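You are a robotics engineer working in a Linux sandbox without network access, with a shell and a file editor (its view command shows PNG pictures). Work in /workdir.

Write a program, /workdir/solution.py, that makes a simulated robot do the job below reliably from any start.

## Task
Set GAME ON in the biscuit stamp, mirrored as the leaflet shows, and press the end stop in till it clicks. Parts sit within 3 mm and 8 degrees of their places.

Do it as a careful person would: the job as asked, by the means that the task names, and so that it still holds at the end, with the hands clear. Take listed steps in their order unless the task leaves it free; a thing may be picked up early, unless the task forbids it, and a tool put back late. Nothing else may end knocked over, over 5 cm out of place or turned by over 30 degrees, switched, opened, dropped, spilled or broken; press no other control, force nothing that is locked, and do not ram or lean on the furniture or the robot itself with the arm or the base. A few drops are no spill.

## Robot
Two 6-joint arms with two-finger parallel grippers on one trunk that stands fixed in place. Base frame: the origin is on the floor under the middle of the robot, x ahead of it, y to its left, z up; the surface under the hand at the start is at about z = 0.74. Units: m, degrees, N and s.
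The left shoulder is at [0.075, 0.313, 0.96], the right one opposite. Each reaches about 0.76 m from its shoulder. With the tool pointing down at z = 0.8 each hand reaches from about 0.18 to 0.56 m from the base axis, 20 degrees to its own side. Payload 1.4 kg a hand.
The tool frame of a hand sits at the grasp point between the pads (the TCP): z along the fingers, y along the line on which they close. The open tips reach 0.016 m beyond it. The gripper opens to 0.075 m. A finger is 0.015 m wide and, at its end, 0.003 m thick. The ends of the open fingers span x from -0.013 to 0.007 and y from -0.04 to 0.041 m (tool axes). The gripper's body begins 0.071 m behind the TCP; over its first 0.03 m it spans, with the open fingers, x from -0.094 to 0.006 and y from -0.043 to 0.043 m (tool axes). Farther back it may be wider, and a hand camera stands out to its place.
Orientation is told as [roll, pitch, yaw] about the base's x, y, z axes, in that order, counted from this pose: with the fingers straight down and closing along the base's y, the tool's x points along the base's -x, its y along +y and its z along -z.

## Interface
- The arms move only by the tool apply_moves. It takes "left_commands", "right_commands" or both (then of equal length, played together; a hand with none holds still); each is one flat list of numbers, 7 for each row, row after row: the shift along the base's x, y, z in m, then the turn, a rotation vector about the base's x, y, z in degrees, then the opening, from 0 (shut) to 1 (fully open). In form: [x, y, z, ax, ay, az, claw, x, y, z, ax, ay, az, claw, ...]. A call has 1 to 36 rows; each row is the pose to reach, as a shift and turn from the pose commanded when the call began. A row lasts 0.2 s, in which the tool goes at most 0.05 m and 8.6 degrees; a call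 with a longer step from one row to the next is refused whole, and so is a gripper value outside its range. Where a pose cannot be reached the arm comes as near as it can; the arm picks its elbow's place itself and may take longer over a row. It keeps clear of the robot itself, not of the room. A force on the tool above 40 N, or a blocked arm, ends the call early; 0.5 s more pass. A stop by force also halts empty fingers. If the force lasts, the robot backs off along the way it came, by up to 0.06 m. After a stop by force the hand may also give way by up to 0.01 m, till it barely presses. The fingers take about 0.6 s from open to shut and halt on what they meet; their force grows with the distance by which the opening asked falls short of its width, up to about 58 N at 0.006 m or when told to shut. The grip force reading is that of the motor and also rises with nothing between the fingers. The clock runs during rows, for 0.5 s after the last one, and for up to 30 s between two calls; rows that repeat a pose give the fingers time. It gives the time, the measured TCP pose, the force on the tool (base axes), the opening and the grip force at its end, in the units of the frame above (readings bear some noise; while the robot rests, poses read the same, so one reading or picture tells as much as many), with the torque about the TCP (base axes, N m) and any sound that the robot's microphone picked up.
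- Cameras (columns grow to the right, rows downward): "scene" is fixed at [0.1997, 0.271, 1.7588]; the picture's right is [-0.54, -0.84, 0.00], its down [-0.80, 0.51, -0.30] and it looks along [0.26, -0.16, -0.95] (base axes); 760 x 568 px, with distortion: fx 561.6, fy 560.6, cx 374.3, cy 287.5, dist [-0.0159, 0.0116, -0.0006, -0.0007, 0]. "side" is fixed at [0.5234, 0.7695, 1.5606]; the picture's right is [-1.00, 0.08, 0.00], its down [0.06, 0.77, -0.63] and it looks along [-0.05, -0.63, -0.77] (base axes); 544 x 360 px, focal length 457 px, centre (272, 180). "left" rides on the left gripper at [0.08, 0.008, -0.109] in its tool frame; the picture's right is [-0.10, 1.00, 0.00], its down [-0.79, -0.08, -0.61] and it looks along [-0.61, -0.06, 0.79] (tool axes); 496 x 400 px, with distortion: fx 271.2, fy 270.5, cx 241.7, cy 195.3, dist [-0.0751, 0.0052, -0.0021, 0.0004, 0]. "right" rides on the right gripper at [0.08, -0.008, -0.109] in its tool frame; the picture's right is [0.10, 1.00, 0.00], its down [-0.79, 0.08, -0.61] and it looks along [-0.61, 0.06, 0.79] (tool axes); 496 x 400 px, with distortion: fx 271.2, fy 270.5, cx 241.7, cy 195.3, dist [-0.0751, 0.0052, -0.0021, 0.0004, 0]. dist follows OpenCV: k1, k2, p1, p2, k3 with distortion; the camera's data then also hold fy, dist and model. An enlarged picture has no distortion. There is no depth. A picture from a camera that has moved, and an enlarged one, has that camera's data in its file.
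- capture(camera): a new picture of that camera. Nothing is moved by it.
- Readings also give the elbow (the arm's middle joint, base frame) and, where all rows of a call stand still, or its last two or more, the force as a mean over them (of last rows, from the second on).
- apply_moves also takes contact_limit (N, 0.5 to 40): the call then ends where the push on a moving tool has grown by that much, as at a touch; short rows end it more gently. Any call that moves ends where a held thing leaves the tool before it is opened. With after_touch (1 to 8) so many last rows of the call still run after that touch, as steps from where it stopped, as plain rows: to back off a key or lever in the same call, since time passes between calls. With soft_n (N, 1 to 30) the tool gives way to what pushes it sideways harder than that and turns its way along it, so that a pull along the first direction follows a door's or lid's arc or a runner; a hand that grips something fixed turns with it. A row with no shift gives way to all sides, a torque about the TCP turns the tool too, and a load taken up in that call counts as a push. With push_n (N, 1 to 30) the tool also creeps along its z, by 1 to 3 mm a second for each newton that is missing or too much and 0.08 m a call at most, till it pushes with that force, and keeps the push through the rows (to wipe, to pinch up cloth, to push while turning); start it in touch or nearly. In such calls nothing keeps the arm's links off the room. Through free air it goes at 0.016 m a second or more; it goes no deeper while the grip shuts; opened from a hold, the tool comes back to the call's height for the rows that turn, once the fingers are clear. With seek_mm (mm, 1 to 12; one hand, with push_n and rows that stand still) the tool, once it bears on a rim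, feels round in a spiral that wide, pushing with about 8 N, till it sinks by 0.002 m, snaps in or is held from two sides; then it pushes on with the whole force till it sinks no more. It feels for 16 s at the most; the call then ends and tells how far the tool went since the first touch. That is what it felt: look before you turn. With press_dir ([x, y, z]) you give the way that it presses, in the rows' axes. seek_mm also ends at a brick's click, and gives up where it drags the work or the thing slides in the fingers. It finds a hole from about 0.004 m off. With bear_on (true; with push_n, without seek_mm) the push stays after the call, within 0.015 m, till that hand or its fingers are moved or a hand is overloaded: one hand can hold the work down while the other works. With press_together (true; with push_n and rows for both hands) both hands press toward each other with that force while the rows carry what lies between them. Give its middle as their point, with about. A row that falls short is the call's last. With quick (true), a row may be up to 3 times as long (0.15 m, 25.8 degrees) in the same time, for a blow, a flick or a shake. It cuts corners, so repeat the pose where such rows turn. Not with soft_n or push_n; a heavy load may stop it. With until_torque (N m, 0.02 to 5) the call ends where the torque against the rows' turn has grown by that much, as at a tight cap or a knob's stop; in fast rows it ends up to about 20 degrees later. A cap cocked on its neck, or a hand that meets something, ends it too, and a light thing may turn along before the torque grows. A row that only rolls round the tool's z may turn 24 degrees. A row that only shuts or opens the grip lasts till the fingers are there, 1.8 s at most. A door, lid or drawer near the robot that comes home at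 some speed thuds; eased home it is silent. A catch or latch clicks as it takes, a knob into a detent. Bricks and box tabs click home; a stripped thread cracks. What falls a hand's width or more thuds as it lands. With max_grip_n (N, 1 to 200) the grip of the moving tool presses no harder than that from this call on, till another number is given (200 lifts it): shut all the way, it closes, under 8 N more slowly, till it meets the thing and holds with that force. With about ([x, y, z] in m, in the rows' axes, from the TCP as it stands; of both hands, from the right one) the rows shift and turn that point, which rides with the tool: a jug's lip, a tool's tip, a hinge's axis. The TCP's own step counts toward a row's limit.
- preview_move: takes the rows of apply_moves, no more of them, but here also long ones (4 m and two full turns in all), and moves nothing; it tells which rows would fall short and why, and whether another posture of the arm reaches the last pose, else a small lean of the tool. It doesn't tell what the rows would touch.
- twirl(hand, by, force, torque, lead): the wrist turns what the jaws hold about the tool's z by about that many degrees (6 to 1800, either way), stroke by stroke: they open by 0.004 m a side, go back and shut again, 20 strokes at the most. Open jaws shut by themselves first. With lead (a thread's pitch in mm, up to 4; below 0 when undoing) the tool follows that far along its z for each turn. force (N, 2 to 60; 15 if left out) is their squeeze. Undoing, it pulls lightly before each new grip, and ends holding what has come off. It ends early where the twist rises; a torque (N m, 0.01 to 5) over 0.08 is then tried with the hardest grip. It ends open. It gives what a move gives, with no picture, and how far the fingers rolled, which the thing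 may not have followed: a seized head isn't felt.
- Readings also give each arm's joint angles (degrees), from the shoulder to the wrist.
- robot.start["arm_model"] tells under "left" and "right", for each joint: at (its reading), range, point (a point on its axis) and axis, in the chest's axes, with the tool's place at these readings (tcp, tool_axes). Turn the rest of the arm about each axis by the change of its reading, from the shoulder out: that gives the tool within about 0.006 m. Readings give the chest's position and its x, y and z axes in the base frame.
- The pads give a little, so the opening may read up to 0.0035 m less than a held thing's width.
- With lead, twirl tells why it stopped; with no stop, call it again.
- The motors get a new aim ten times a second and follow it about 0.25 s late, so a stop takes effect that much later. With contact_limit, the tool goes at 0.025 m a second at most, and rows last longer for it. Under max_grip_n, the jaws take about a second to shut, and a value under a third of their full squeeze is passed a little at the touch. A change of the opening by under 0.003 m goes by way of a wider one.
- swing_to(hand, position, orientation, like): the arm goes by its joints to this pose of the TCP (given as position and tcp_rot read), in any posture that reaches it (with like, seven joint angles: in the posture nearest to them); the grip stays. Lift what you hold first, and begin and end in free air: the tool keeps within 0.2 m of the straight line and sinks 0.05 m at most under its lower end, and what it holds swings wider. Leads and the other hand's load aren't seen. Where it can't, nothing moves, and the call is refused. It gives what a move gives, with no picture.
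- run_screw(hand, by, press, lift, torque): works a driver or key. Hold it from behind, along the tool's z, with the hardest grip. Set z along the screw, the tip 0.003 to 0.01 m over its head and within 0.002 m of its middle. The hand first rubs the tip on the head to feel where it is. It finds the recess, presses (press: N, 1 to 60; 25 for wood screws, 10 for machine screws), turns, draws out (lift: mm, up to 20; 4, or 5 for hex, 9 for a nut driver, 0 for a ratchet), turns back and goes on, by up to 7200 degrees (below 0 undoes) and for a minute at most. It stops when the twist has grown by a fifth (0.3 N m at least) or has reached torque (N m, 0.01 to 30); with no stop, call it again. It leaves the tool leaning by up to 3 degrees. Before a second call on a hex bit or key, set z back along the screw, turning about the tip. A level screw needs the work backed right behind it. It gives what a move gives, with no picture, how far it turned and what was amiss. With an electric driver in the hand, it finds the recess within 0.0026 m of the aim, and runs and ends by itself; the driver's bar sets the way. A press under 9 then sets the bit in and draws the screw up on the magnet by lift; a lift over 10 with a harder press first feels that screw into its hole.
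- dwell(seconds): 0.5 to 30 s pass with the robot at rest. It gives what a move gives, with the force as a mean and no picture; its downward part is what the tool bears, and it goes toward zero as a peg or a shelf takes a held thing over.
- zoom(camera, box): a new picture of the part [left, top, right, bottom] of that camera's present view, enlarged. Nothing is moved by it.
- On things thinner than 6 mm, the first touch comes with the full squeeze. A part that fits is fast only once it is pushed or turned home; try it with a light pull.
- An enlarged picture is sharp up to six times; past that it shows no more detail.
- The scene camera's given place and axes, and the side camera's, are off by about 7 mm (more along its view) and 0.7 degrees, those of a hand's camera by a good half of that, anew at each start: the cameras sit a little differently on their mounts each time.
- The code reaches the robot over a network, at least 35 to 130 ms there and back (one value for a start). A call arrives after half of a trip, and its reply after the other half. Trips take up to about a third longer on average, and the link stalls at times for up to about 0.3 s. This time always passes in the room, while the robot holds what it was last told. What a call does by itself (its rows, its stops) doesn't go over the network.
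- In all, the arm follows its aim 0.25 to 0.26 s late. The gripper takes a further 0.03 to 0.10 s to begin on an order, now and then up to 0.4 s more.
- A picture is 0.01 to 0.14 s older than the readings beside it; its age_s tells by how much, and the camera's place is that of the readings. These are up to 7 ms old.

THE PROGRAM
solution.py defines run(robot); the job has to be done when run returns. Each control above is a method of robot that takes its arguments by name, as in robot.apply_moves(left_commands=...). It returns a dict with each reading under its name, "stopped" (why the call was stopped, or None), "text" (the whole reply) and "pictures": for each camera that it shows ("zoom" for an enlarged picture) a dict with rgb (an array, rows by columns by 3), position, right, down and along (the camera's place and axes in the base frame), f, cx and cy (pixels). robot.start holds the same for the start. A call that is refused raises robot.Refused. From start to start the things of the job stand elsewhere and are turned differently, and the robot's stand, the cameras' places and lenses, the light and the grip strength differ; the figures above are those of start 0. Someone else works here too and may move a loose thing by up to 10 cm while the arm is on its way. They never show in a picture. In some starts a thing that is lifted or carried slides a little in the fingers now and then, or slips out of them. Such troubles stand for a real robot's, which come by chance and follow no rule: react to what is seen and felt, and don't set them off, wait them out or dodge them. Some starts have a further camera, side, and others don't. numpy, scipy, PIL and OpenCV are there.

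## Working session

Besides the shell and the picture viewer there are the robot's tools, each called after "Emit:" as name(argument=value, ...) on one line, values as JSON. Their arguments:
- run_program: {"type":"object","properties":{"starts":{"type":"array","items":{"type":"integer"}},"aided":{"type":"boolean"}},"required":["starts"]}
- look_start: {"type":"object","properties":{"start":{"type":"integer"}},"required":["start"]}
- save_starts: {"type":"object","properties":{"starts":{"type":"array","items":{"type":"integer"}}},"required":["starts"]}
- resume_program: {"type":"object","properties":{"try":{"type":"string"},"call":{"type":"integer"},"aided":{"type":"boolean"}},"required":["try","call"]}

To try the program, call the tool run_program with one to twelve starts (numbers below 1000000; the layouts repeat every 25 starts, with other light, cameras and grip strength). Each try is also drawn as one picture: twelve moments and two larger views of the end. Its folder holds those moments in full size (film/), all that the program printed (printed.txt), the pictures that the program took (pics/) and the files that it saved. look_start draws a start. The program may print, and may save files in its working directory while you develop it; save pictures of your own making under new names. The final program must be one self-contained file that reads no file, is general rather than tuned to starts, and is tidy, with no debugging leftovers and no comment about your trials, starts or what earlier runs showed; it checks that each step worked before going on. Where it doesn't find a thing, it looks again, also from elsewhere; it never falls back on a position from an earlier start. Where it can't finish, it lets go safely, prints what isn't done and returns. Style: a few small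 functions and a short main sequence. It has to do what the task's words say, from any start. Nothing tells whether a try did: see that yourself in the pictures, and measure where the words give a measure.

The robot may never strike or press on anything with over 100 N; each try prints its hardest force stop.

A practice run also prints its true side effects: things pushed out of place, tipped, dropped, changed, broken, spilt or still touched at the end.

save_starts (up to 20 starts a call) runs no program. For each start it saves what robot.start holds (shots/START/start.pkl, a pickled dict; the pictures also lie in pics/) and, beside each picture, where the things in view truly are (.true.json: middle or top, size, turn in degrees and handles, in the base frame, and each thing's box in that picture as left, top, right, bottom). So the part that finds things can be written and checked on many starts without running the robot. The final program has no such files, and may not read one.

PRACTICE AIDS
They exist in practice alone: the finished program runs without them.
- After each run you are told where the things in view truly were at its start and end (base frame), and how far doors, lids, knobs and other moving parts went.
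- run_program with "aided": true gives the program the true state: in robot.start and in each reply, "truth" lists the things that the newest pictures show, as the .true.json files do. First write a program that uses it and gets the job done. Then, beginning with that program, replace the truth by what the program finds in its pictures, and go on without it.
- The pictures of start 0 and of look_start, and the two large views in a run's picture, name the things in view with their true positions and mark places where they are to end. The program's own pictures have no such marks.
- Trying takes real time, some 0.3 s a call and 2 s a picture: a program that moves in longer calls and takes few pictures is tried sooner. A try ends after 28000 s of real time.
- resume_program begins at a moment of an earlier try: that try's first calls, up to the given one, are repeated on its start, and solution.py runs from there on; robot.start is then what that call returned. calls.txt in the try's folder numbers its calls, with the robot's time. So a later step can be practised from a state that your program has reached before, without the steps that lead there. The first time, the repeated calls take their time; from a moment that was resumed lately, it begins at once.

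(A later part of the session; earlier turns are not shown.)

```bash
cd /workdir && cat src/arm.py src/plan.py
```

```text
import itertools
import re

import cv2
import numpy as np
from scipy.linalg import eigvalsh
from scipy.spatial import ConvexHull

MM, DEG = 0.001, np.pi / 180
X, Y, Z = np.eye(3)
DOWN = np.diag([-1.0, 1.0, -1.0])


def turn(vector):
    return cv2.Rodrigues(np.asarray(vector, float))[0]


def turn_vector(R):
    return cv2.Rodrigues(np.ascontiguousarray(R))[0].ravel()


def pose(R=np.eye(3), p=(0, 0, 0)):
    T = np.eye(4)
    T[:3, :3], T[:3, 3] = R, p
    return T


def inv(T):
    return pose(T[:3, :3].T, -T[:3, :3].T @ T[:3, 3])


def apply(T, points):
    return np.asarray(points) @ T[:3, :3].T + T[:3, 3]


def moved(T, step):
    """T shifted by step[:3] and turned about its own origin by step[3:], in base axes."""
    return pose(turn(step[3:]) @ T[:3, :3], T[:3, 3] + step[:3])


def raised(T, height):
    return pose(T[:3, :3], T[:3, 3] + height * Z)


def difference(goal, T):
    return np.r_[goal[:3, 3] - T[:3, 3], turn_vector(goal[:3, :3] @ T[:3, :3].T)]


def norm(v):
    return float(np.linalg.norm(v))


def first(option):
    return option[0]


class Setback(Exception):
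    """A step did not work as meant."""


class Arm:
    """One arm: its kinematics, and moves that allow for the friction in its joints."""
    SHOULDER, UPPER, FORE = np.array([0.02, 0, 0.96]), np.array([0, 0, 0.264]), np.array([0.245, 0, 0.06])
    WRIST, TOOL = np.array([0, 0, -0.074]), np.array([-0.0439, 0, -0.1663])
    LOW = np.array([-100, -60, -60, -172, -80, -112]) * DEG
    HIGH = np.array([100, 112, 80, -6, 80, 112]) * DEG
    REST = np.array([25, -28, 48, -20, 0, 90]) * DEG
    SCATTER = np.array([0.08, 0.12, 0.2, 0.12, 0.1, 0.12]) * DEG
    STIFFNESS = np.array([80, 80, 80, 12, 12, 12])
    SPAN = 0.075

    def __init__(self, robot, hand):
        self.robot, self.hand = robot, hand
        self.side = 1 if hand == "left" else -1
        self.base = np.array([0.06, 0.3 * self.side, 0])
        self.band = np.array([[0.38, 1.15, 0.65, 0.7, 0.6, 0.58], [0.38, 1.55, 1.0, 0.7, 0.6, 0.58]]) * DEG
        self.opening, self.halted, self.heard = 1.0, False, set()
        self.read(robot.start)
        self.aim = self.q.copy()
        self.way = np.zeros(6)

    def frames(self, q):
        R, p, axes, points = np.eye(3), self.base, [], []
        links = (self.SHOULDER, self.UPPER, self.FORE, self.WRIST, 0 * Z, self.TOOL)
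        for angle, axis, link in zip(q, (Z, Y, Y, Y, X, Z), links):
            axes.append(R @ axis)
            points.append(p)
            R = R @ turn(axis * angle)
            p = p + R @ link
        return pose(R @ DOWN, p), np.array(axes), np.array(points)

    def forward(self, q):
        return self.frames(q)[0]

    def inverse(self, T, margin=0.0):
        """The joint angles for a tool pose, or None if it is out of reach."""
        R = T[:3, :3] @ DOWN
        wrist = T[:3, 3] - R @ self.TOOL - self.base
        heading = np.arctan2(wrist[1], wrist[0])
        back = turn(-heading * Z)
        R = back @ R
        pitch = np.arctan2(R[0, 2], R[2, 2])
        reach = back @ wrist - turn(pitch * Y) @ self.WRIST - self.SHOULDER
        a, b, c = norm(self.UPPER), norm(self.FORE), norm(reach)
        if not abs(a - b) < c < a + b:
            return None
        bend = np.arccos((c * c - a * a - b * b) / (2 * a * b))
        shoulder = np.arctan2(reach[0], reach[2]) - np.arctan2(b * np.sin(bend), a + b * np.cos(bend))
        elbow = bend - np.arctan2(self.FORE[0], self.FORE[2])
        q = np.array([heading, shoulder, elbow, pitch - shoulder - elbow,
                      -np.arcsin(np.clip(R[1, 2], -1, 1)), np.arctan2(R[1, 0], R[1, 1])])
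        return q if np.all(q > self.LOW + margin) and np.all(q < self.HIGH - margin) else None

    def read(self, reply):
        get = lambda name: reply[f"{self.hand}_{name}"]
        roll, pitch, yaw = np.array(get("tcp_rot")) * DEG
        self.T = pose(turn(yaw * Z) @ turn(pitch * Y) @ turn(roll * X) @ DOWN, get("position"))
        q = (np.delete(get("joint angles"), 2) - [0, 0, 90, 90, 90, 0]) * DEG
        self.q = q * [-self.side, 1, 1, 1, self.side, self.side]
        self.T = pose(self.forward(self.q)[:3, :3], self.T[:3, 3])
        self.gap, self.force = get("finger_gap"), np.array(get("contact_force"))
        self.heard |= set(re.findall(r"\w+", str(reply.get("heard", ""))))
        self.reply = reply

    def send(self, aims, opening=None, **options):
        """Plays joint aims, one for each row."""
        self.opening = self.opening if opening is None else opening
        for row in range(0, len(aims), 36):
            begin, part = self.forward(self.aim), aims[row:row + 36]
            steps = [difference(self.forward(q), begin) for q in part]
            rows = [float(v) for s in steps for v in (*s[:3], *s[3:] / DEG, self.opening)]
            self.read(self.robot.apply_moves(**{f"{self.hand}_commands": rows}, **options))
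            self.aim = part[-1].copy()
            note("aim", self.hand, self.aim.copy(), self.q.copy(), len(part))  # dbg
            if self.reply["stopped"] or "out of reach" in self.reply["text"]:
                self.aim, self.way, self.halted = self.q.copy(), np.zeros(6), True
                raise Setback(f"the {self.hand} arm stopped: {self.reply['stopped'] or 'a pose is out of reach'}")

    def load(self, q):
        """How much each joint's friction band has grown: the shoulder's does with the reach."""
        return np.array([1, 0.25 + 2 * norm((self.frames(q)[2][3] - self.base)[:2]), 1, 1, 1, 1])

    def follow(self, path, lead=0.85, pace=1.0, opening=None, rest=2, **options):
        """Goes through joint positions, with each aim ahead by its joint's friction band."""
        start, at, aim, aims = self.q.copy(), self.q, self.aim, []
        slack, way = self.aim - self.q, self.way.copy()
        for q in path:
            going = np.abs(q - at) > 0.02 * DEG
            sign = np.sign(q - at)
            band = np.where(sign > 0, self.band[0], self.band[1]) * self.load(q) * lead
            onward = (sign == way) & (slack * sign > 0.5 * band) & (slack * sign < 2 * band)
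            slack = np.where(going & ~onward, sign * band, slack)
            way = np.where(going, sign, way)
            step = difference(self.forward(q + slack), self.forward(aim))
            count = int(max(norm(step[:3]) / 0.035, np.abs(q + slack - aim).sum() / (9 * DEG),
                            norm(step[3:]) / (7 * DEG)) / pace) + 1
            aims += list(np.linspace(aim, q + slack, count + 1)[1:])
            at, aim = q, q + slack
        self.send(aims + [aim] * rest, opening, **options)
        self.way = way

    def learn(self, before):
        travel, slack = self.q - before, (self.aim - self.q) / self.load(self.q)
        for j in np.flatnonzero((np.abs(travel) > 0.25 * DEG) & (np.sign(travel) == self.way)):
            band = self.band[0 if travel[j] > 0 else 1]
            band[j] += 0.35 * np.clip(slack[j] * self.way[j] - band[j], -0.5 * DEG, 0.5 * DEG)

    def correction(self, error, weights, point):
        """The joint step that best removes a weighted error at a point, leaving joints at rest where that is surer."""
        _, axes, joints = self.frames(self.q)
        J = np.vstack([np.cross(axes, point - joints).T, axes.T]) * weights[:, None]
        best = (error @ error, np.zeros(6))
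        for chosen in itertools.product((False, True), repeat=6):
            chosen, step = np.array(chosen), np.zeros(6)
            if chosen.any():
                step[chosen] = np.linalg.lstsq(J[:, chosen], error, rcond=None)[0]
                scatter = np.where(np.sign(step) == self.way, 1, 1.7) * self.SCATTER * chosen
                cost = norm(error - J @ step) ** 2 + np.sum((J * scatter) ** 2)
                best = min(best, (cost, step), key=first)
        return best[1]

    def settle(self, goal, across, height, angle, tries, about=np.eye(4)):
        """Works the tool toward a pose, till a point that rides with it is within these bounds."""
        weights = 1 / np.array([across, across, height, angle, angle, angle])
        for _ in range(tries):
            error = difference(goal @ about, self.T @ about) * weights
            before, step = self.q.copy(), self.correction(error, weights, (self.T @ about)[:3, 3])
            if max(norm(error[:2]), abs(error[2]), norm(error[3:])) < 1 or not step.any():
                return
            self.follow([self.q + step])
            self.learn(before)

    def line(self, *goals, stride=0.02, **options):
        """Takes the TCP along straight lines through these poses."""
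        path, before = [], self.q.copy()
        for goal in goals:
            begin, end = path[-1] if path else before, self.inverse(goal, -4 * DEG)
            if end is None:
                raise Setback("a pose is out of reach")
            at = self.forward(begin)[:3, 3] if path else self.T[:3, 3]
            count = int(max(norm(goal[:3, 3] - at) / stride, np.abs(end - begin).max() / (6 * DEG))) + 1
            for share in np.arange(1, count + 1) / count:
                between = begin + share * (end - begin)
                q = self.inverse(pose(self.forward(between)[:3, :3], at + share * (goal[:3, 3] - at)), -4 * DEG)
                path.append(between if q is None else q)
        self.follow(path, **options)
        self.learn(before)

    def grip(self, gap, **options):
        self.send([self.aim] * 2, gap / self.SPAN, **options)

    def release(self):
        """Takes back any push that is left in the joints, then opens wider than a tile's foot."""
        eased = self.q + np.clip(self.aim - self.q, -0.5 * self.band[1], 0.5 * self.band[0])
        self.send(np.linspace(self.aim, eased, 4)[1:])
        self.way = np.zeros(6)
        self.grip(max(self.gap, 0.022) + 0.013)

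    def bear(self, force):
        """Bears straight down with the fingertips, each joint's aim ahead by its share of the load, and eases off."""
        T, axes, joints = self.frames(self.q)
        levers = np.cross(axes, apply(T, 0.016 * Z) - joints) @ -Z
        aim = self.q + levers * force / self.STIFFNESS + np.tanh(levers / 0.1) * self.band[0] * self.load(self.q)
        aims = np.linspace(self.aim, aim, 11)
        self.send([*aims[1:], aim, aim])
        note("borne", force, difference(self.T, T) / ([MM] * 3 + [DEG] * 3), self.force, self.heard)  # dbg
        self.send(aims[::-2])
        self.way = np.zeros(6)

    def swing(self, position):
        """Goes to a pose with the fingers straight down, after which the aim is known."""
        self.read(self.robot.swing_to(hand=self.hand, position=list(position), orientation=[0, 0, 0]))
        self.aim, self.way, self.halted = self.inverse(pose(DOWN, position)), np.zeros(6), False
        self.send([self.aim] * 2)

    def rise(self):
        """Goes up clear of the things on the table. After a halt it then makes sure of its aim."""
        for _ in range(3):
            if self.T[2, 3] < 0.815:
                self.line(raised(self.T, 0.83 - self.T[2, 3]), stride=0.015)
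        if self.halted:
            self.swing((0.3, 0.27 * self.side, 0.89))

    def park(self):
        """Draws back, out of the cameras' way. A hand that holds something stays over the table."""
        rest = self.forward(self.REST * [self.side, 1, 1, 1, 1, self.side])
        if self.opening == 0 and self.gap > 0.012:
            rest = pose(DOWN, (0.3, 0.32 * self.side, 0.835))
        if norm(difference(rest, self.T)[:3]) > 0.03:
            self.line(raised(self.T, max(0.83 - self.T[2, 3], 0)), rest, stride=0.03, rest=0)


# ---------------------------------------------------------------- choosing grasps

HOVER, LIFTED, TRUNK = 0.055, 0.0108, 0.162
FINGER_POINTS = np.vstack([TIP] + [TIP[[0, 1, 3, 4]] * (1 - k) + TIP[5:] * k for k in (0.2, 0.4, 0.7)]
                          + [SHANK[:4] * (1 - k) + SHANK[4:] * k for k in (0.2, 0.5)]) * MM
LATTICE = np.array(list(itertools.product((-1, 0, 1), repeat=3)))
BODY_POINTS = np.vstack([LATTICE * (15, 22, 15) @ turn(37 * DEG * Y) + (87, 0, -118),
                         LATTICE * (52, 46, 15) + (-44, 0, -84),
                         LATTICE * (52, 75, 25) + (-44, 0, -126)]) * MM


def hand_points(gap):
    finger = FINGER_POINTS + gap / 2 * Y
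    return np.vstack([finger, finger * (1, -1, 1), BODY_POINTS])


def stamp_blocks(stamp, count):
    """The stamp with so many tiles in it, as blocks: a pose, half sizes, a height and a rounding."""
    row = in_stamp(stamp, -0.084 + 0.01 * count)
    return [(stamp, (0.089, 0.021), WALL, 0), (stamp, (0.1, 0.026), 0.014, 0),
            (in_stamp(stamp, -0.0865), (0.0025, 0.021), 0.015, 0), (row, (0.01 * count, 0.011), 0.021 if count else 0, 0)]


def loose_blocks(view, stamp, tile):
    """The other tiles on the table, as round blocks."""
    places = [place for paint in (*ORDER, "teal", "wood") for place in blobs(view, paint)[:3]]
    return [(pose(p=place), (0, 0), 0.025, 0.017) for place in places
            if norm(place[:2] - tile[:2, 3]) > 0.02 and np.any(np.abs(apply(inv(stamp), place)[:2]) > (0.115, 0.042))]


def clearance(points, blocks):
    least = points[:, 2].min() - TABLE
    for T, half, height, rounding in blocks:
        p = apply(inv(T), points)
        beside = np.linalg.norm(np.maximum(np.abs(p[:, :2]) - half, 0), axis=1) - rounding
        least = min(least, np.maximum(beside, p[:, 2] - height).min())
    return least


def strain(arm, T, gap, blocks, shift):
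    """How awkward a tool pose is, by tilt, joint limits and nearness to things; inf where it won't do."""
    joints = [arm.inverse(moved(T, np.r_[shift + height * Z, 0, 0, 0]), 2 * DEG) for height in (0, HOVER)]
    if joints[0] is None or joints[1] is None or T[1, 3] * arm.side < -0.17:
        return np.inf
    room = np.minimum(joints - arm.LOW, arm.HIGH - joints).min(0)
    farther = pose(T[:3, :3], T[:3, 3] + shift + 0.03 * (T[:3, 3] - arm.base) * (1, 1, 0) + HOVER * Z)
    points = apply(T, hand_points(gap))
    free = clearance(points, [block for block in blocks if norm(block[0][:3, 3] - T[:3, 3]) < 0.3])
    ahead = np.max(points[:, 0] - 0.45 * (points[:, 2] - TABLE)) - max(0.61, T[0, 3] + 0.015)
    aside = np.abs(points[:, 1]).max() - max(0.45, abs(T[1, 3]) + 0.06)
    behind = TRUNK - points[:, 0].min() - shift[0]
    if free < 0.0015 or ahead > 0.01 or behind > 0:
        return np.inf
    tilt = np.arccos(min(-T[2, 2], 1))
    return ((tilt / (30 * DEG)) ** 2 + 5 * ramp(tilt, 33 * DEG, 50 * DEG) + 3 * np.sum(ramp(room, 25 * DEG, 0) ** 2)
            + ramp(free, 0.008, 0) ** 2 + 3 * ramp(ahead, -0.01, 0.01) + 5 * ramp(aside, 0, 0.04)
            + 5 * ramp(behind, -0.035, 0) + 2 * (arm.inverse(farther) is None))


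class Grasp:
    """A hold on two sides of a tile: the tool's pose in the tile's frame, and the width between the pads.
    A rough one, askew or on a fallen tile, serves only to bring the tile to a better spot."""

    def __init__(self, name, quarter, tilt, skew=0.0, fallen=False):
        R = turn((quarter * np.pi / 2 + skew) * Z) @ turn(-tilt * Y) @ DOWN
        pad = R @ (0.001, 0, 0.014 if fallen else 0.011)
        self.T = pose(R, (-pad[0], -pad[1], 0.0115 - pad[2] if fallen else LIFTED - (TIP @ R[2]).min() * MM))
        self.name, self.endwise, self.skew, self.rough, self.misses = name, quarter % 2 == 1, skew, fallen or skew != 0, 0
        self.width = ((0.0178, 0.024) if name == "stop" else (0.022, 0.02))[quarter % 2]
        self.opening = (0.03 if fallen and not self.endwise else self.width) + 0.014 + 0.02 * abs(np.sin(skew))

    def lean(self):
        """How far the tile must lean when it is set down from this hold."""
        tilt = np.arctan2(-self.T[2, 0], -self.T[2, 2])
        return tilt - np.clip(tilt, -25 * DEG, 50 * DEG)

    def over(self, spot):
        """The tool's pose for setting the tile down on a spot."""
        return rested(self.name, spot, turn(self.lean() * self.T[:3, 1])) @ self.T


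def grasps(name, skews=(0,), fallen=False):
    return [Grasp(name, quarter, tilt * DEG, skew * DEG, fallen) for quarter in range(4) for skew in skews
            for tilt in (range(-180, 180, 10) if fallen else range(-15, 56, 5))]


def bay_poses(name, stamp):
    """The poses in which a part may go into the bay."""
    T = in_stamp(stamp, 0.0712, 0.0035)
    return [T, T @ pose(turn(np.pi * Z))] if name in SYMMETRIC else [T]


def free_spots(view):
    """Poses on bare places of the table, in easy reach of both arms."""
    rgb = view.sample(view.project(GRID - 0.014 * Z))
    bare = (view.likeness(rgb, "table") + view.likeness(rgb, "wood") > 0.5).astype(np.uint8)
    room = cv2.distanceTransform(cv2.medianBlur(bare, 3), cv2.DIST_L2, 3)[::5, ::5].ravel() * 0.002
    places = GRID[::5, ::5].reshape(-1, 3) - 0.014 * Z
    rank = np.linalg.norm(places[:, :2] - (0.35, 0), axis=1) - 2 * np.minimum(room, 0.06)
    spots = []
    for place in places[np.argsort(np.where((room > 0.03) & (places[:, 0] > 0.29), rank, np.inf))[:600]]:
        if all(norm(place - other) > 0.08 for other in spots):
            spots.append(place)
    return [pose(turn(yaw * DEG * Z), spot) for spot in spots[:6] for yaw in range(0, 360, 20)]


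def pusher(R, stamp):
    """For shut fingers turned by R: the TCP's offset from the middle of the pushed tile's rear foot edge,
    and the slope of the finger where it meets the tile."""
    tips = np.vstack([TIP, TIP * (1, -1, 1)]) * MM @ (stamp[:3, :3].T @ R).T
    lift = 0.0105 - tips[:, 2].min()
    shares = np.linspace(0, 1, 41)[:, None, None, None]
    points = (tips[:, None] * shares + tips[None] * (1 - shares)).reshape(-1, 3) + lift * Z
    low, high = (points[points[:, 2] < top] for top in (0.015, 0.018))
    touching = high[high[:, 0] < high[:, 0].min() + 0.3 * MM]
    offset = np.array([-high[:, 0].min(), -touching[:, 1].mean(), lift])
    return offset, np.arctan2(low[:, 0].min() - high[:, 0].min(), 0.003)


def push_pose(R, stamp, x):
    """The pose in which shut fingers turned by R touch the back of a tile at x in the channel."""
    return pose(R, apply(stamp, pusher(R, stamp)[0] + (x + 0.01, 0, FLOOR)))


def press_pose(R, stamp, x):
    """The pose in which shut fingers turned by R touch the top of a part at x in the channel."""
    tips = np.vstack([TIP, TIP * (1, -1, 1)]) * MM @ R.T
    lowest = tips[tips[:, 2] < tips[:, 2].min() + 1 * MM]
    return pose(R, in_stamp(stamp, x, 0.021)[:3, 3] - lowest.mean(0))


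def leanings(arm, place):
    """Tool orientations that lean away from an arm's base, with any roll."""
    heading = np.arctan2(*(place - arm.base)[1::-1])
    return [turn(heading * Z) @ turn(-tilt * DEG * Y) @ turn(roll * DEG * Z) @ DOWN
            for tilt in range(0, 56, 5) for roll in range(-90, 91, 15)]
```

```bash
cd /workdir && python3 lg.py 017_start82 145 262 moves | cut -c1-220 | head -150
```

```text
145 stamp scene [0.95] [0.04]
146 tile scene O 1.84 <614.2 -6.0 756.8|0.3 -0.3 -171.7>
146 survey O <560.4 -13.4 740.0|0.3 -0.2 -171.6> <614.2 -6.0 756.8|0.3 -0.3 -171.7> [15]
146 off O [-0.3 0.6 0.0 0.0 -0.1 -0.0]
148 stamp scene [0.95] [0.04]
149 tile scene blank 0.97 <235.1 165.3 740.1|0.0 0.0 106.6>
150 tile scene blank 1.29 <625.7 145.8 738.1|-0.1 0.2 66.6>
151 tile scene blank 0.57 <249.1 -506.9 739.8|-0.0 0.0 174.3>
152 tile scene blank 0.80 <526.4 -231.4 741.0|0.1 0.0 82.6>
153 tile scene blank 0.75 <287.8 376.2 740.1|-0.0 0.1 115.3>
153 fallen scene blank 0.99 <236.6 165.9 758.6|-179.7 -0.3 -73.2>
153 fallen scene blank 1.41 <621.3 148.4 757.7|178.8 3.2 65.1>
153 fallen scene blank 0.60 <249.3 -504.0 757.4|-173.7 -4.4 -5.5>
153 fallen scene blank 0.41 <524.3 -221.5 750.2|-88.8 87.3 172.7>
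153 fallen scene blank 0.71 <298.0 381.0 755.2|105.0 0.0 -64.8>
153 survey blank <560.4 -13.4 740.0|0.3 -0.2 -171.6> <621.3 148.4 757.7|178.8 3.2 65.1> [14]
153 off blank [-49.7 -151.1 1.8 -84.6 156.6 3.8]
153 SETBACK blank it or the bay is out of reach
155 stamp scene [0.95] [0.04]
156 tile scene blank 0.97 <234.5 165.1 740.1|0.0 0.0 106.7>
157 tile scene blank 0.60 <247.7 -505.2 739.9|0.0 0.1 173.5>
158 tile scene blank 1.28 <625.8 145.7 737.9|-0.1 0.3 66.6>
159 tile scene blank 0.78 <526.5 -231.4 741.0|0.1 0.0 82.6>
160 tile scene blank 0.75 <287.1 376.2 740.0|0.0 0.1 115.4>
160 fallen scene blank 0.98 <236.0 165.8 758.5|179.3 -0.4 -73.3>
160 fallen scene blank 0.60 <247.9 -502.2 757.4|-173.3 -4.2 -5.5>
160 fallen scene blank 1.44 <615.7 150.8 755.4|109.8 3.3 64.9>
160 fallen scene blank 0.36 <524.3 -221.5 750.2|-88.7 87.3 172.9>
160 fallen scene blank 0.72 <297.3 381.1 755.2|105.0 0.0 -64.7>
160 survey blank <560.4 -13.4 740.0|0.3 -0.2 -171.6> <615.7 150.8 755.4|109.8 3.3 64.9> [13]
160 off blank [-44.6 -154.3 -0.6 62.3 -111.1 -80.4]
160 plan blank 25.84 left <0.0 11.3 -1.4|0.0 40.0 -90.0> 0.00 <350.0 0.0 740.0|0.0 -0.0 20.0> False
   161 l t=359 rows=36 cmd=[303.5 -123.2 -71.4] p=[501.8 199.8 855.3] F=[-5.6 1.1 0.5] gap=33.9  
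   162 l t=363 rows=18 cmd=[111.4 -49.2 -38.9] p=[624.4 149.4 822.3] F=[-8.5 1.9 -0.3] gap=33.9  
163 see_tile blank 0.86 <619.9 148.8 754.8|109.3 -0.5 65.7> <37.3 1.4 56.5|-40.5 3.7 91.2> 0.86
   164 l t=365 rows=6 cmd=[-0.4 1.3 -42.0] p=[623.8 148.0 785.5] F=[-0.9 -0.1 2.5] gap=33.9  
165 see_tile blank 0.53 <624.2 146.6 750.7|109.1 -0.6 65.5> <17.1 -1.4 30.3|-40.0 -0.2 90.5> 0.85
   166 l t=367 rows=3 cmd=[3.8 -3.3 -9.2] p=[625.7 145.5 772.7] F=[-0.7 0.2 1.4] gap=33.9  
   167 l t=368 rows=3 cmd=[9.4 -2.5 26.4] p=[628.7 144.8 775.3] F=[6.9 -0.6 -1.0] gap=33.9  
168 see_tile blank 0.51 <628.2 144.9 750.3|109.0 -0.7 65.3> <13.6 -0.3 21.0|-39.1 -0.2 90.4> 0.80
   169 l t=369 rows=3 cmd=[2.3 -4.4 1.6] p=[630.2 143.3 776.0] F=[2.2 -1.0 -0.6] gap=33.9  
   170 l t=370 rows=3 cmd=[1.6 -0.3 0.7] p=[634.1 142.3 777.6] F=[6.4 -1.6 -0.7] gap=33.9  
   171 l t=372 rows=3 cmd=[-6.7 1.8 -3.0] p=[632.4 142.4 777.0] F=[3.5 -1.1 -0.5] gap=33.9  
172 see_tile blank 0.53 <627.2 144.6 750.5|109.0 -0.8 65.3> <19.2 -0.5 19.1|-37.9 0.1 89.9> 0.83
   173 l t=373 rows=3 cmd=[-2.5 0.7 -30.8] p=[629.4 142.9 766.5] F=[-6.0 3.1 1.4] gap=33.9  
   174 l t=374 rows=3 cmd=[1.3 -0.3 -7.3] p=[628.8 143.0 761.5] F=[-6.2 1.8 3.1] gap=33.9  
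   175 l t=375 rows=3 cmd=[-1.8 0.6 -3.8] p=[628.9 142.9 761.4] F=[-4.0 1.9 3.6] gap=33.9  
   176 l t=376 rows=3 cmd=[-1.4 0.5 -3.5] p=[628.9 143.1 761.1] F=[-3.9 0.9 5.2] gap=33.9  
   177 l t=378 rows=3 cmd=[-1.2 0.3 -3.1] p=[628.9 143.0 761.1] F=[-7.3 1.7 5.7] gap=33.9  
   178 l t=379 rows=3 cmd=[3.4 -0.9 9.4] p=[629.0 143.0 761.6] F=[-8.2 2.2 4.1] gap=33.9  
178 closing <7.9 0.5 8.2|-39.0 0.3 89.6> <8.4 0.0 5.2|-40.0 0.0 90.0>
   179 l t=381 rows=2 cmd=[0.0 0.0 0.0] p=[630.9 143.1 761.5] F=[-5.0 1.8 1.6] gap=19.5  
179 gap 19.50 20.00
   180 l t=383 rows=7 cmd=[3.7 -1.0 82.5] p=[628.3 143.9 808.9] F=[-1.3 0.1 -2.6] gap=19.5  
   181 l t=390 rows=36 cmd=[-290.4 -131.6 -0.6] p=[342.6 12.4 822.6] F=[3.8 -1.4 -1.6] gap=19.5  
   182 l t=391 rows=2 cmd=[0.0 0.0 0.0] p=[342.8 11.7 823.5] F=[2.2 -0.9 -2.1] gap=19.5  
   183 l t=393 rows=6 cmd=[-3.5 0.6 -51.5] p=[344.0 8.8 784.7] F=[1.4 -0.1 2.4] gap=19.5  
   184 l t=395 rows=8 cmd=[1.0 0.1 -14.1] p=[344.7 7.4 770.5] F=[1.4 -0.2 2.1] gap=19.5  
   185 l t=397 rows=3 cmd=[2.0 -0.1 1.9] p=[344.6 7.4 770.5] F=[0.4 0.0 2.2] gap=19.5  
   186 l t=398 rows=2 cmd=[0.0 0.0 0.0] p=[344.6 7.2 770.7] F=[0.2 -0.3 1.1] gap=34.8  
   187 l t=400 rows=7 cmd=[5.8 -3.4 70.4] p=[343.8 8.0 828.2] F=[0.3 -0.5 -1.9] gap=34.8  
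   188 l t=408 rows=36 cmd=[-85.0 199.5 55.2] p=[263.9 199.9 890.6] F=[1.4 -0.4 -1.4] gap=34.8  
   189 l t=411 rows=15 cmd=[-52.5 120.0 35.1] p=[209.4 319.7 923.8] F=[-1.3 -1.7 -2.0] gap=34.8  
191 stamp scene [0.95] [0.03]
192 tile scene blank 1.38 <349.3 9.2 738.8|-0.0 0.3 22.5>
192 fallen scene blank 1.52 <348.1 13.8 757.9|179.3 3.5 21.0>
192 survey blank <560.4 -13.4 740.0|0.3 -0.3 -171.6> <348.1 13.8 757.9|179.3 3.5 21.0> [14]
192 off blank [240.1 -57.8 0.3 -19.4 175.8 1.3]
192 plan blank 29.18 left <5.7 -0.0 -1.3|0.0 20.0 180.0> 0.00 <330.0 -60.0 740.0|0.0 -0.0 60.0> False
   193 l t=429 rows=36 cmd=[122.5 -275.7 -97.5] p=[335.7 51.3 831.2] F=[-3.6 2.3 0.8] gap=43.6  
   194 l t=431 rows=9 cmd=[15.6 -35.2 -12.9] p=[350.9 15.9 821.2] F=[-6.3 3.8 0.5] gap=43.6  
195 see_tile blank 0.60 <345.7 14.1 740.9|179.3 0.8 21.4> <-26.4 1.2 76.0|-0.2 22.2 179.5> 0.75
   196 l t=433 rows=6 cmd=[-1.9 5.9 -67.0] p=[350.4 17.6 761.2] F=[-0.2 0.9 1.6] gap=43.6  
197 see_tile blank 0.34 <346.2 14.4 740.7|179.3 0.7 21.5> <-2.6 -1.2 21.0|0.1 20.4 -179.9> 0.59
   198 l t=434 rows=3 cmd=[1.5 -1.9 -11.6] p=[350.7 17.0 757.0] F=[-3.3 3.8 5.7] gap=43.2  
   199 l t=436 rows=3 cmd=[0.3 -0.2 -6.8] p=[351.0 16.8 756.5] F=[-3.3 4.1 8.6] gap=43.5  
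   200 l t=437 rows=3 cmd=[-7.3 4.7 -11.3] p=[350.9 16.9 755.6] F=[-1.1 4.8 11.6] gap=43.5  
   201 l t=438 rows=3 cmd=[2.7 -0.5 5.8] p=[351.3 16.9 756.0] F=[2.2 0.8 8.9] gap=43.5  
   202 l t=439 rows=3 cmd=[-5.9 3.6 -9.2] p=[350.7 17.2 755.2] F=[-1.0 4.8 14.1] gap=43.5  
   203 l t=440 rows=3 cmd=[4.8 -2.9 8.8] p=[350.8 17.3 755.8] F=[-0.7 3.9 10.3] gap=43.6  
   204 l t=441 rows=3 cmd=[-4.8 2.9 -8.3] p=[350.7 17.1 755.3] F=[-0.4 4.7 13.1] gap=43.3  
204 closing <-0.3 -0.6 15.5|0.5 22.0 -178.9> <4.9 0.0 3.2|0.0 20.0 -180.0>
204 SETBACK blank the fingers did not get round it
   205 l t=444 rows=8 cmd=[14.7 -9.4 121.4] p=[348.9 17.9 826.2] F=[-0.2 0.3 -2.0] gap=43.7  
   206 l t=451 rows=36 cmd=[-109.6 234.7 62.9] p=[249.2 246.3 904.4] F=[2.2 -0.3 1.6] gap=43.7  
   207 l t=453 rows=7 cmd=[-31.4 75.7 28.3] p=[213.9 322.5 928.2] F=[1.7 -1.2 -0.5] gap=43.7  
209 stamp scene [0.95] [0.04]
210 tile scene blank 0.96 <238.1 165.5 740.1|0.0 -0.0 106.7>
211 tile scene blank 1.36 <349.4 9.3 738.9|-0.1 0.1 22.8>
211 fallen scene blank 1.52 <348.2 13.8 757.9|179.3 3.7 21.0>
211 survey blank <560.4 -13.4 740.0|0.3 -0.2 -171.6> <348.2 13.8 757.9|179.3 3.7 21.0> [13]
211 off blank [240.1 -57.8 0.3 -19.5 175.6 1.4]
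211 plan blank 29.84 left <5.7 -0.0 -1.3|0.0 20.0 180.0> 0.00 <330.0 -60.0 740.0|0.0 -0.0 60.0> False
   212 l t=471 rows=36 cmd=[117.0 -264.3 -113.2] p=[332.3 63.5 817.7] F=[-3.4 2.3 -0.2] gap=43.7  
   213 l t=474 rows=11 cmd=[18.0 -45.9 -26.9] p=[350.4 17.1 793.0] F=[-5.1 3.9 1.0] gap=43.7  
214 see_tile blank 0.59 <345.2 14.2 740.6|179.2 1.5 21.3> <-15.7 -0.6 50.4|-0.7 22.2 179.8> 0.74
   215 l t=476 rows=5 cmd=[1.7 2.1 -36.9] p=[353.0 14.6 764.1] F=[0.9 0.3 1.2] gap=43.7  
216 see_tile blank 0.48 <345.6 14.3 740.6|179.2 1.2 21.7> <-2.0 2.8 24.4|-0.0 20.1 179.4> 0.61
   217 l t=477 rows=3 cmd=[-2.4 2.1 -14.2] p=[351.8 15.6 756.9] F=[0.9 2.5 6.4] gap=43.5  
   218 l t=478 rows=3 cmd=[-1.0 1.0 -7.1] p=[351.7 15.6 756.4] F=[-1.9 2.6 7.9] gap=43.5  
   219 l t=480 rows=3 cmd=[-1.7 1.1 -14.5] p=[352.4 15.0 755.1] F=[-0.7 3.4 12.7] gap=43.5  
   220 l t=481 rows=3 cmd=[-6.3 3.3 -5.6] p=[353.2 15.6 755.2] F=[8.3 0.8 15.6] gap=43.5  
   221 l t=482 rows=3 cmd=[-0.8 1.2 -1.0] p=[353.2 15.7 755.1] F=[7.8 -0.8 16.9] gap=43.5  
   222 l t=483 rows=3 cmd=[-1.6 1.7 11.1] p=[352.5 16.3 755.6] F=[7.3 0.0 12.7] gap=43.2  
   223 l t=484 rows=3 cmd=[-3.5 2.2 -8.3] p=[352.5 16.2 755.1] F=[6.0 0.2 14.2] gap=43.2  
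223 closing <0.8 1.4 16.1|1.5 22.1 -178.5> <4.9 0.0 3.2|0.0 20.0 -180.0>
223 SETBACK blank the fingers did not get round it
   224 l t=486 rows=8 cmd=[27.1 -10.5 123.0] p=[354.0 22.4 823.6] F=[0.0 0.6 -1.7] gap=43.5  
   225 l t=494 rows=36 cmd=[-121.4 241.6 66.6] p=[243.5 258.5 904.5] F=[2.7 -0.5 0.5] gap=43.5  
   226 l t=496 rows=6 cmd=[-25.3 64.5 26.5] p=[212.5 323.0 926.6] F=[0.9 -1.2 -1.0] gap=43.5  
228 stamp scene [0.95] [0.04]
229 tile scene blank 0.96 <237.2 166.9 740.1|0.0 -0.0 106.7>
230 tile scene blank 1.36 <349.4 9.2 738.8|-0.1 0.3 22.6>
230 fallen scene blank 1.51 <348.1 13.8 757.9|-179.2 -3.5 -159.0>
230 survey blank <560.4 -13.4 740.0|0.3 -0.3 -171.6> <348.1 13.8 757.9|-179.2 -3.5 -159.0> [14]
230 off blank [240.1 -57.8 0.3 -178.0 -19.7 -4.9]
230 plan blank 30.24 right <-0.0 -5.7 -1.3|0.0 20.0 90.0> 0.00 <410.0 -20.0 740.0|0.0 -0.0 0.0> False
   231 r t=515 rows=36 cmd=[130.6 337.9 -102.9] p=[339.1 15.4 824.3] F=[-3.1 -2.2 -0.4] gap=33.9  
   232 r t=516 rows=4 cmd=[5.7 16.7 -5.8] p=[345.6 30.0 819.0] F=[-3.7 -2.9 0.4] gap=33.9  
233 see_tile blank 1.00 <340.7 32.5 755.3|-179.5 -4.9 -159.1> <-17.3 -0.5 61.5|19.9 1.9 -89.7> 0.83
   234 r t=518 rows=5 cmd=[-2.7 -12.4 -47.4] p=[342.0 25.0 777.4] F=[-1.2 0.4 1.5] gap=33.9  
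235 see_tile blank 0.62 <343.2 28.5 759.3|-179.5 -5.1 -160.4> <-3.2 3.9 17.8|19.7 -0.2 -88.9> 0.68
   236 r t=519 rows=3 cmd=[3.9 -1.6 0.3] p=[345.0 23.6 777.6] F=[-0.5 0.0 2.1] gap=33.9  
237 see_tile blank 0.48 <342.9 28.1 758.8|-179.5 -5.3 -160.1> <-1.6 1.3 19.4|19.9 0.3 -90.2> 0.77
   238 r t=521 rows=3 cmd=[-1.1 -1.3 -9.4] p=[343.4 22.2 768.3] F=[-1.0 -1.2 1.5] gap=33.9  
   239 r t=522 rows=3 cmd=[1.1 0.8 -8.2] p=[343.4 22.3 767.9] F=[-2.5 -2.4 5.6] gap=33.7  
   240 r t=523 rows=3 cmd=[-1.6 -3.3 -8.6] p=[343.0 22.3 767.3] F=[-2.7 -3.4 10.5] gap=33.7  
   241 r t=524 rows=3 cmd=[1.1 5.0 7.3] p=[342.5 23.3 767.8] F=[-2.7 -3.9 6.4] gap=33.6  
   242 r t=525 rows=3 cmd=[-3.4 -0.8 -5.5] p=[342.3 23.5 767.5] F=[-2.8 -3.8 8.8] gap=33.6  
   243 r t=526 rows=3 cmd=[2.2 1.5 5.2] p=[342.3 23.6 767.8] F=[-3.0 -5.2 7.8] gap=33.6  
243 closing <0.6 3.1 9.6|21.4 -0.8 -90.3> <4.9 -0.0 3.2|20.0 -0.0 -90.0>
243 SETBACK blank the fingers did not get round it
   244 r t=529 rows=8 cmd=[5.4 4.4 89.2] p=[341.6 23.8 826.8] F=[-0.9 -1.5 -2.6] gap=33.7  
   245 r t=536 rows=36 cmd=[-122.9 -327.7 84.5] p=[223.3 -294.6 917.8] F=[0.5 1.3 -2.8] gap=33.7  
   246 r t=538 rows=3 cmd=[-10.9 -26.8 7.3] p=[212.0 -321.3 925.1] F=[1.1 1.2 -2.5] gap=33.7  
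248 stamp scene [0.95] [0.04]
249 tile scene blank 0.96 <238.6 168.4 740.0|0.0 -0.0 106.5>
250 tile scene blank 1.40 <349.3 9.2 738.8|-0.0 0.3 22.6>
250 fallen scene blank 1.51 <348.1 13.8 757.9|-179.3 -3.3 -159.1>
250 survey blank <560.4 -13.4 740.0|0.3 -0.3 -171.6> <348.1 13.8 757.9|-179.3 -3.3 -159.1> [13]
250 off blank [240.1 -57.7 0.3 -178.0 -19.6 -4.6]
250 plan blank 30.41 left <-0.0 -2.1 -3.2|0.0 10.0 90.0> 0.00 <410.0 -20.0 740.0|0.0 -0.0 160.0> False
   251 l t=558 rows=36 cmd=[89.9 -210.6 -90.5] p=[300.9 115.3 840.7] F=[-3.5 2.6 0.1] gap=34.7  
   252 l t=562 rows=21 cmd=[43.0 -100.8 -49.9] p=[345.1 13.1 794.9] F=[-5.3 5.3 0.7] gap=34.7  
253 see_tile blank 0.87 <342.9 13.7 755.1|179.6 -2.8 -160.0> <-5.5 0.9 39.5|9.4 -1.3 -88.9> 0.60
   254 l t=564 rows=4 cmd=[-1.7 -1.3 -21.2] p=[344.1 11.0 777.1] F=[-0.1 1.2 1.7] gap=34.7  
255 see_tile blank 0.82 <342.2 13.7 756.3|179.6 -2.7 -159.3> <-0.6 0.1 21.0|10.1 -0.1 -90.8> 0.82
   256 l t=565 rows=3 cmd=[-1.3 -0.4 -10.6] p=[343.6 10.8 767.7] F=[-1.2 2.1 1.6] gap=34.7  
   257 l t=566 rows=3 cmd=[0.8 -1.2 -9.9] p=[342.2 11.8 760.0] F=[-1.2 1.5 2.2] gap=34.7  
   258 l t=568 rows=3 cmd=[1.6 -1.9 -0.9] p=[342.3 11.6 759.9] F=[-2.9 4.5 3.6] gap=34.6  
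```

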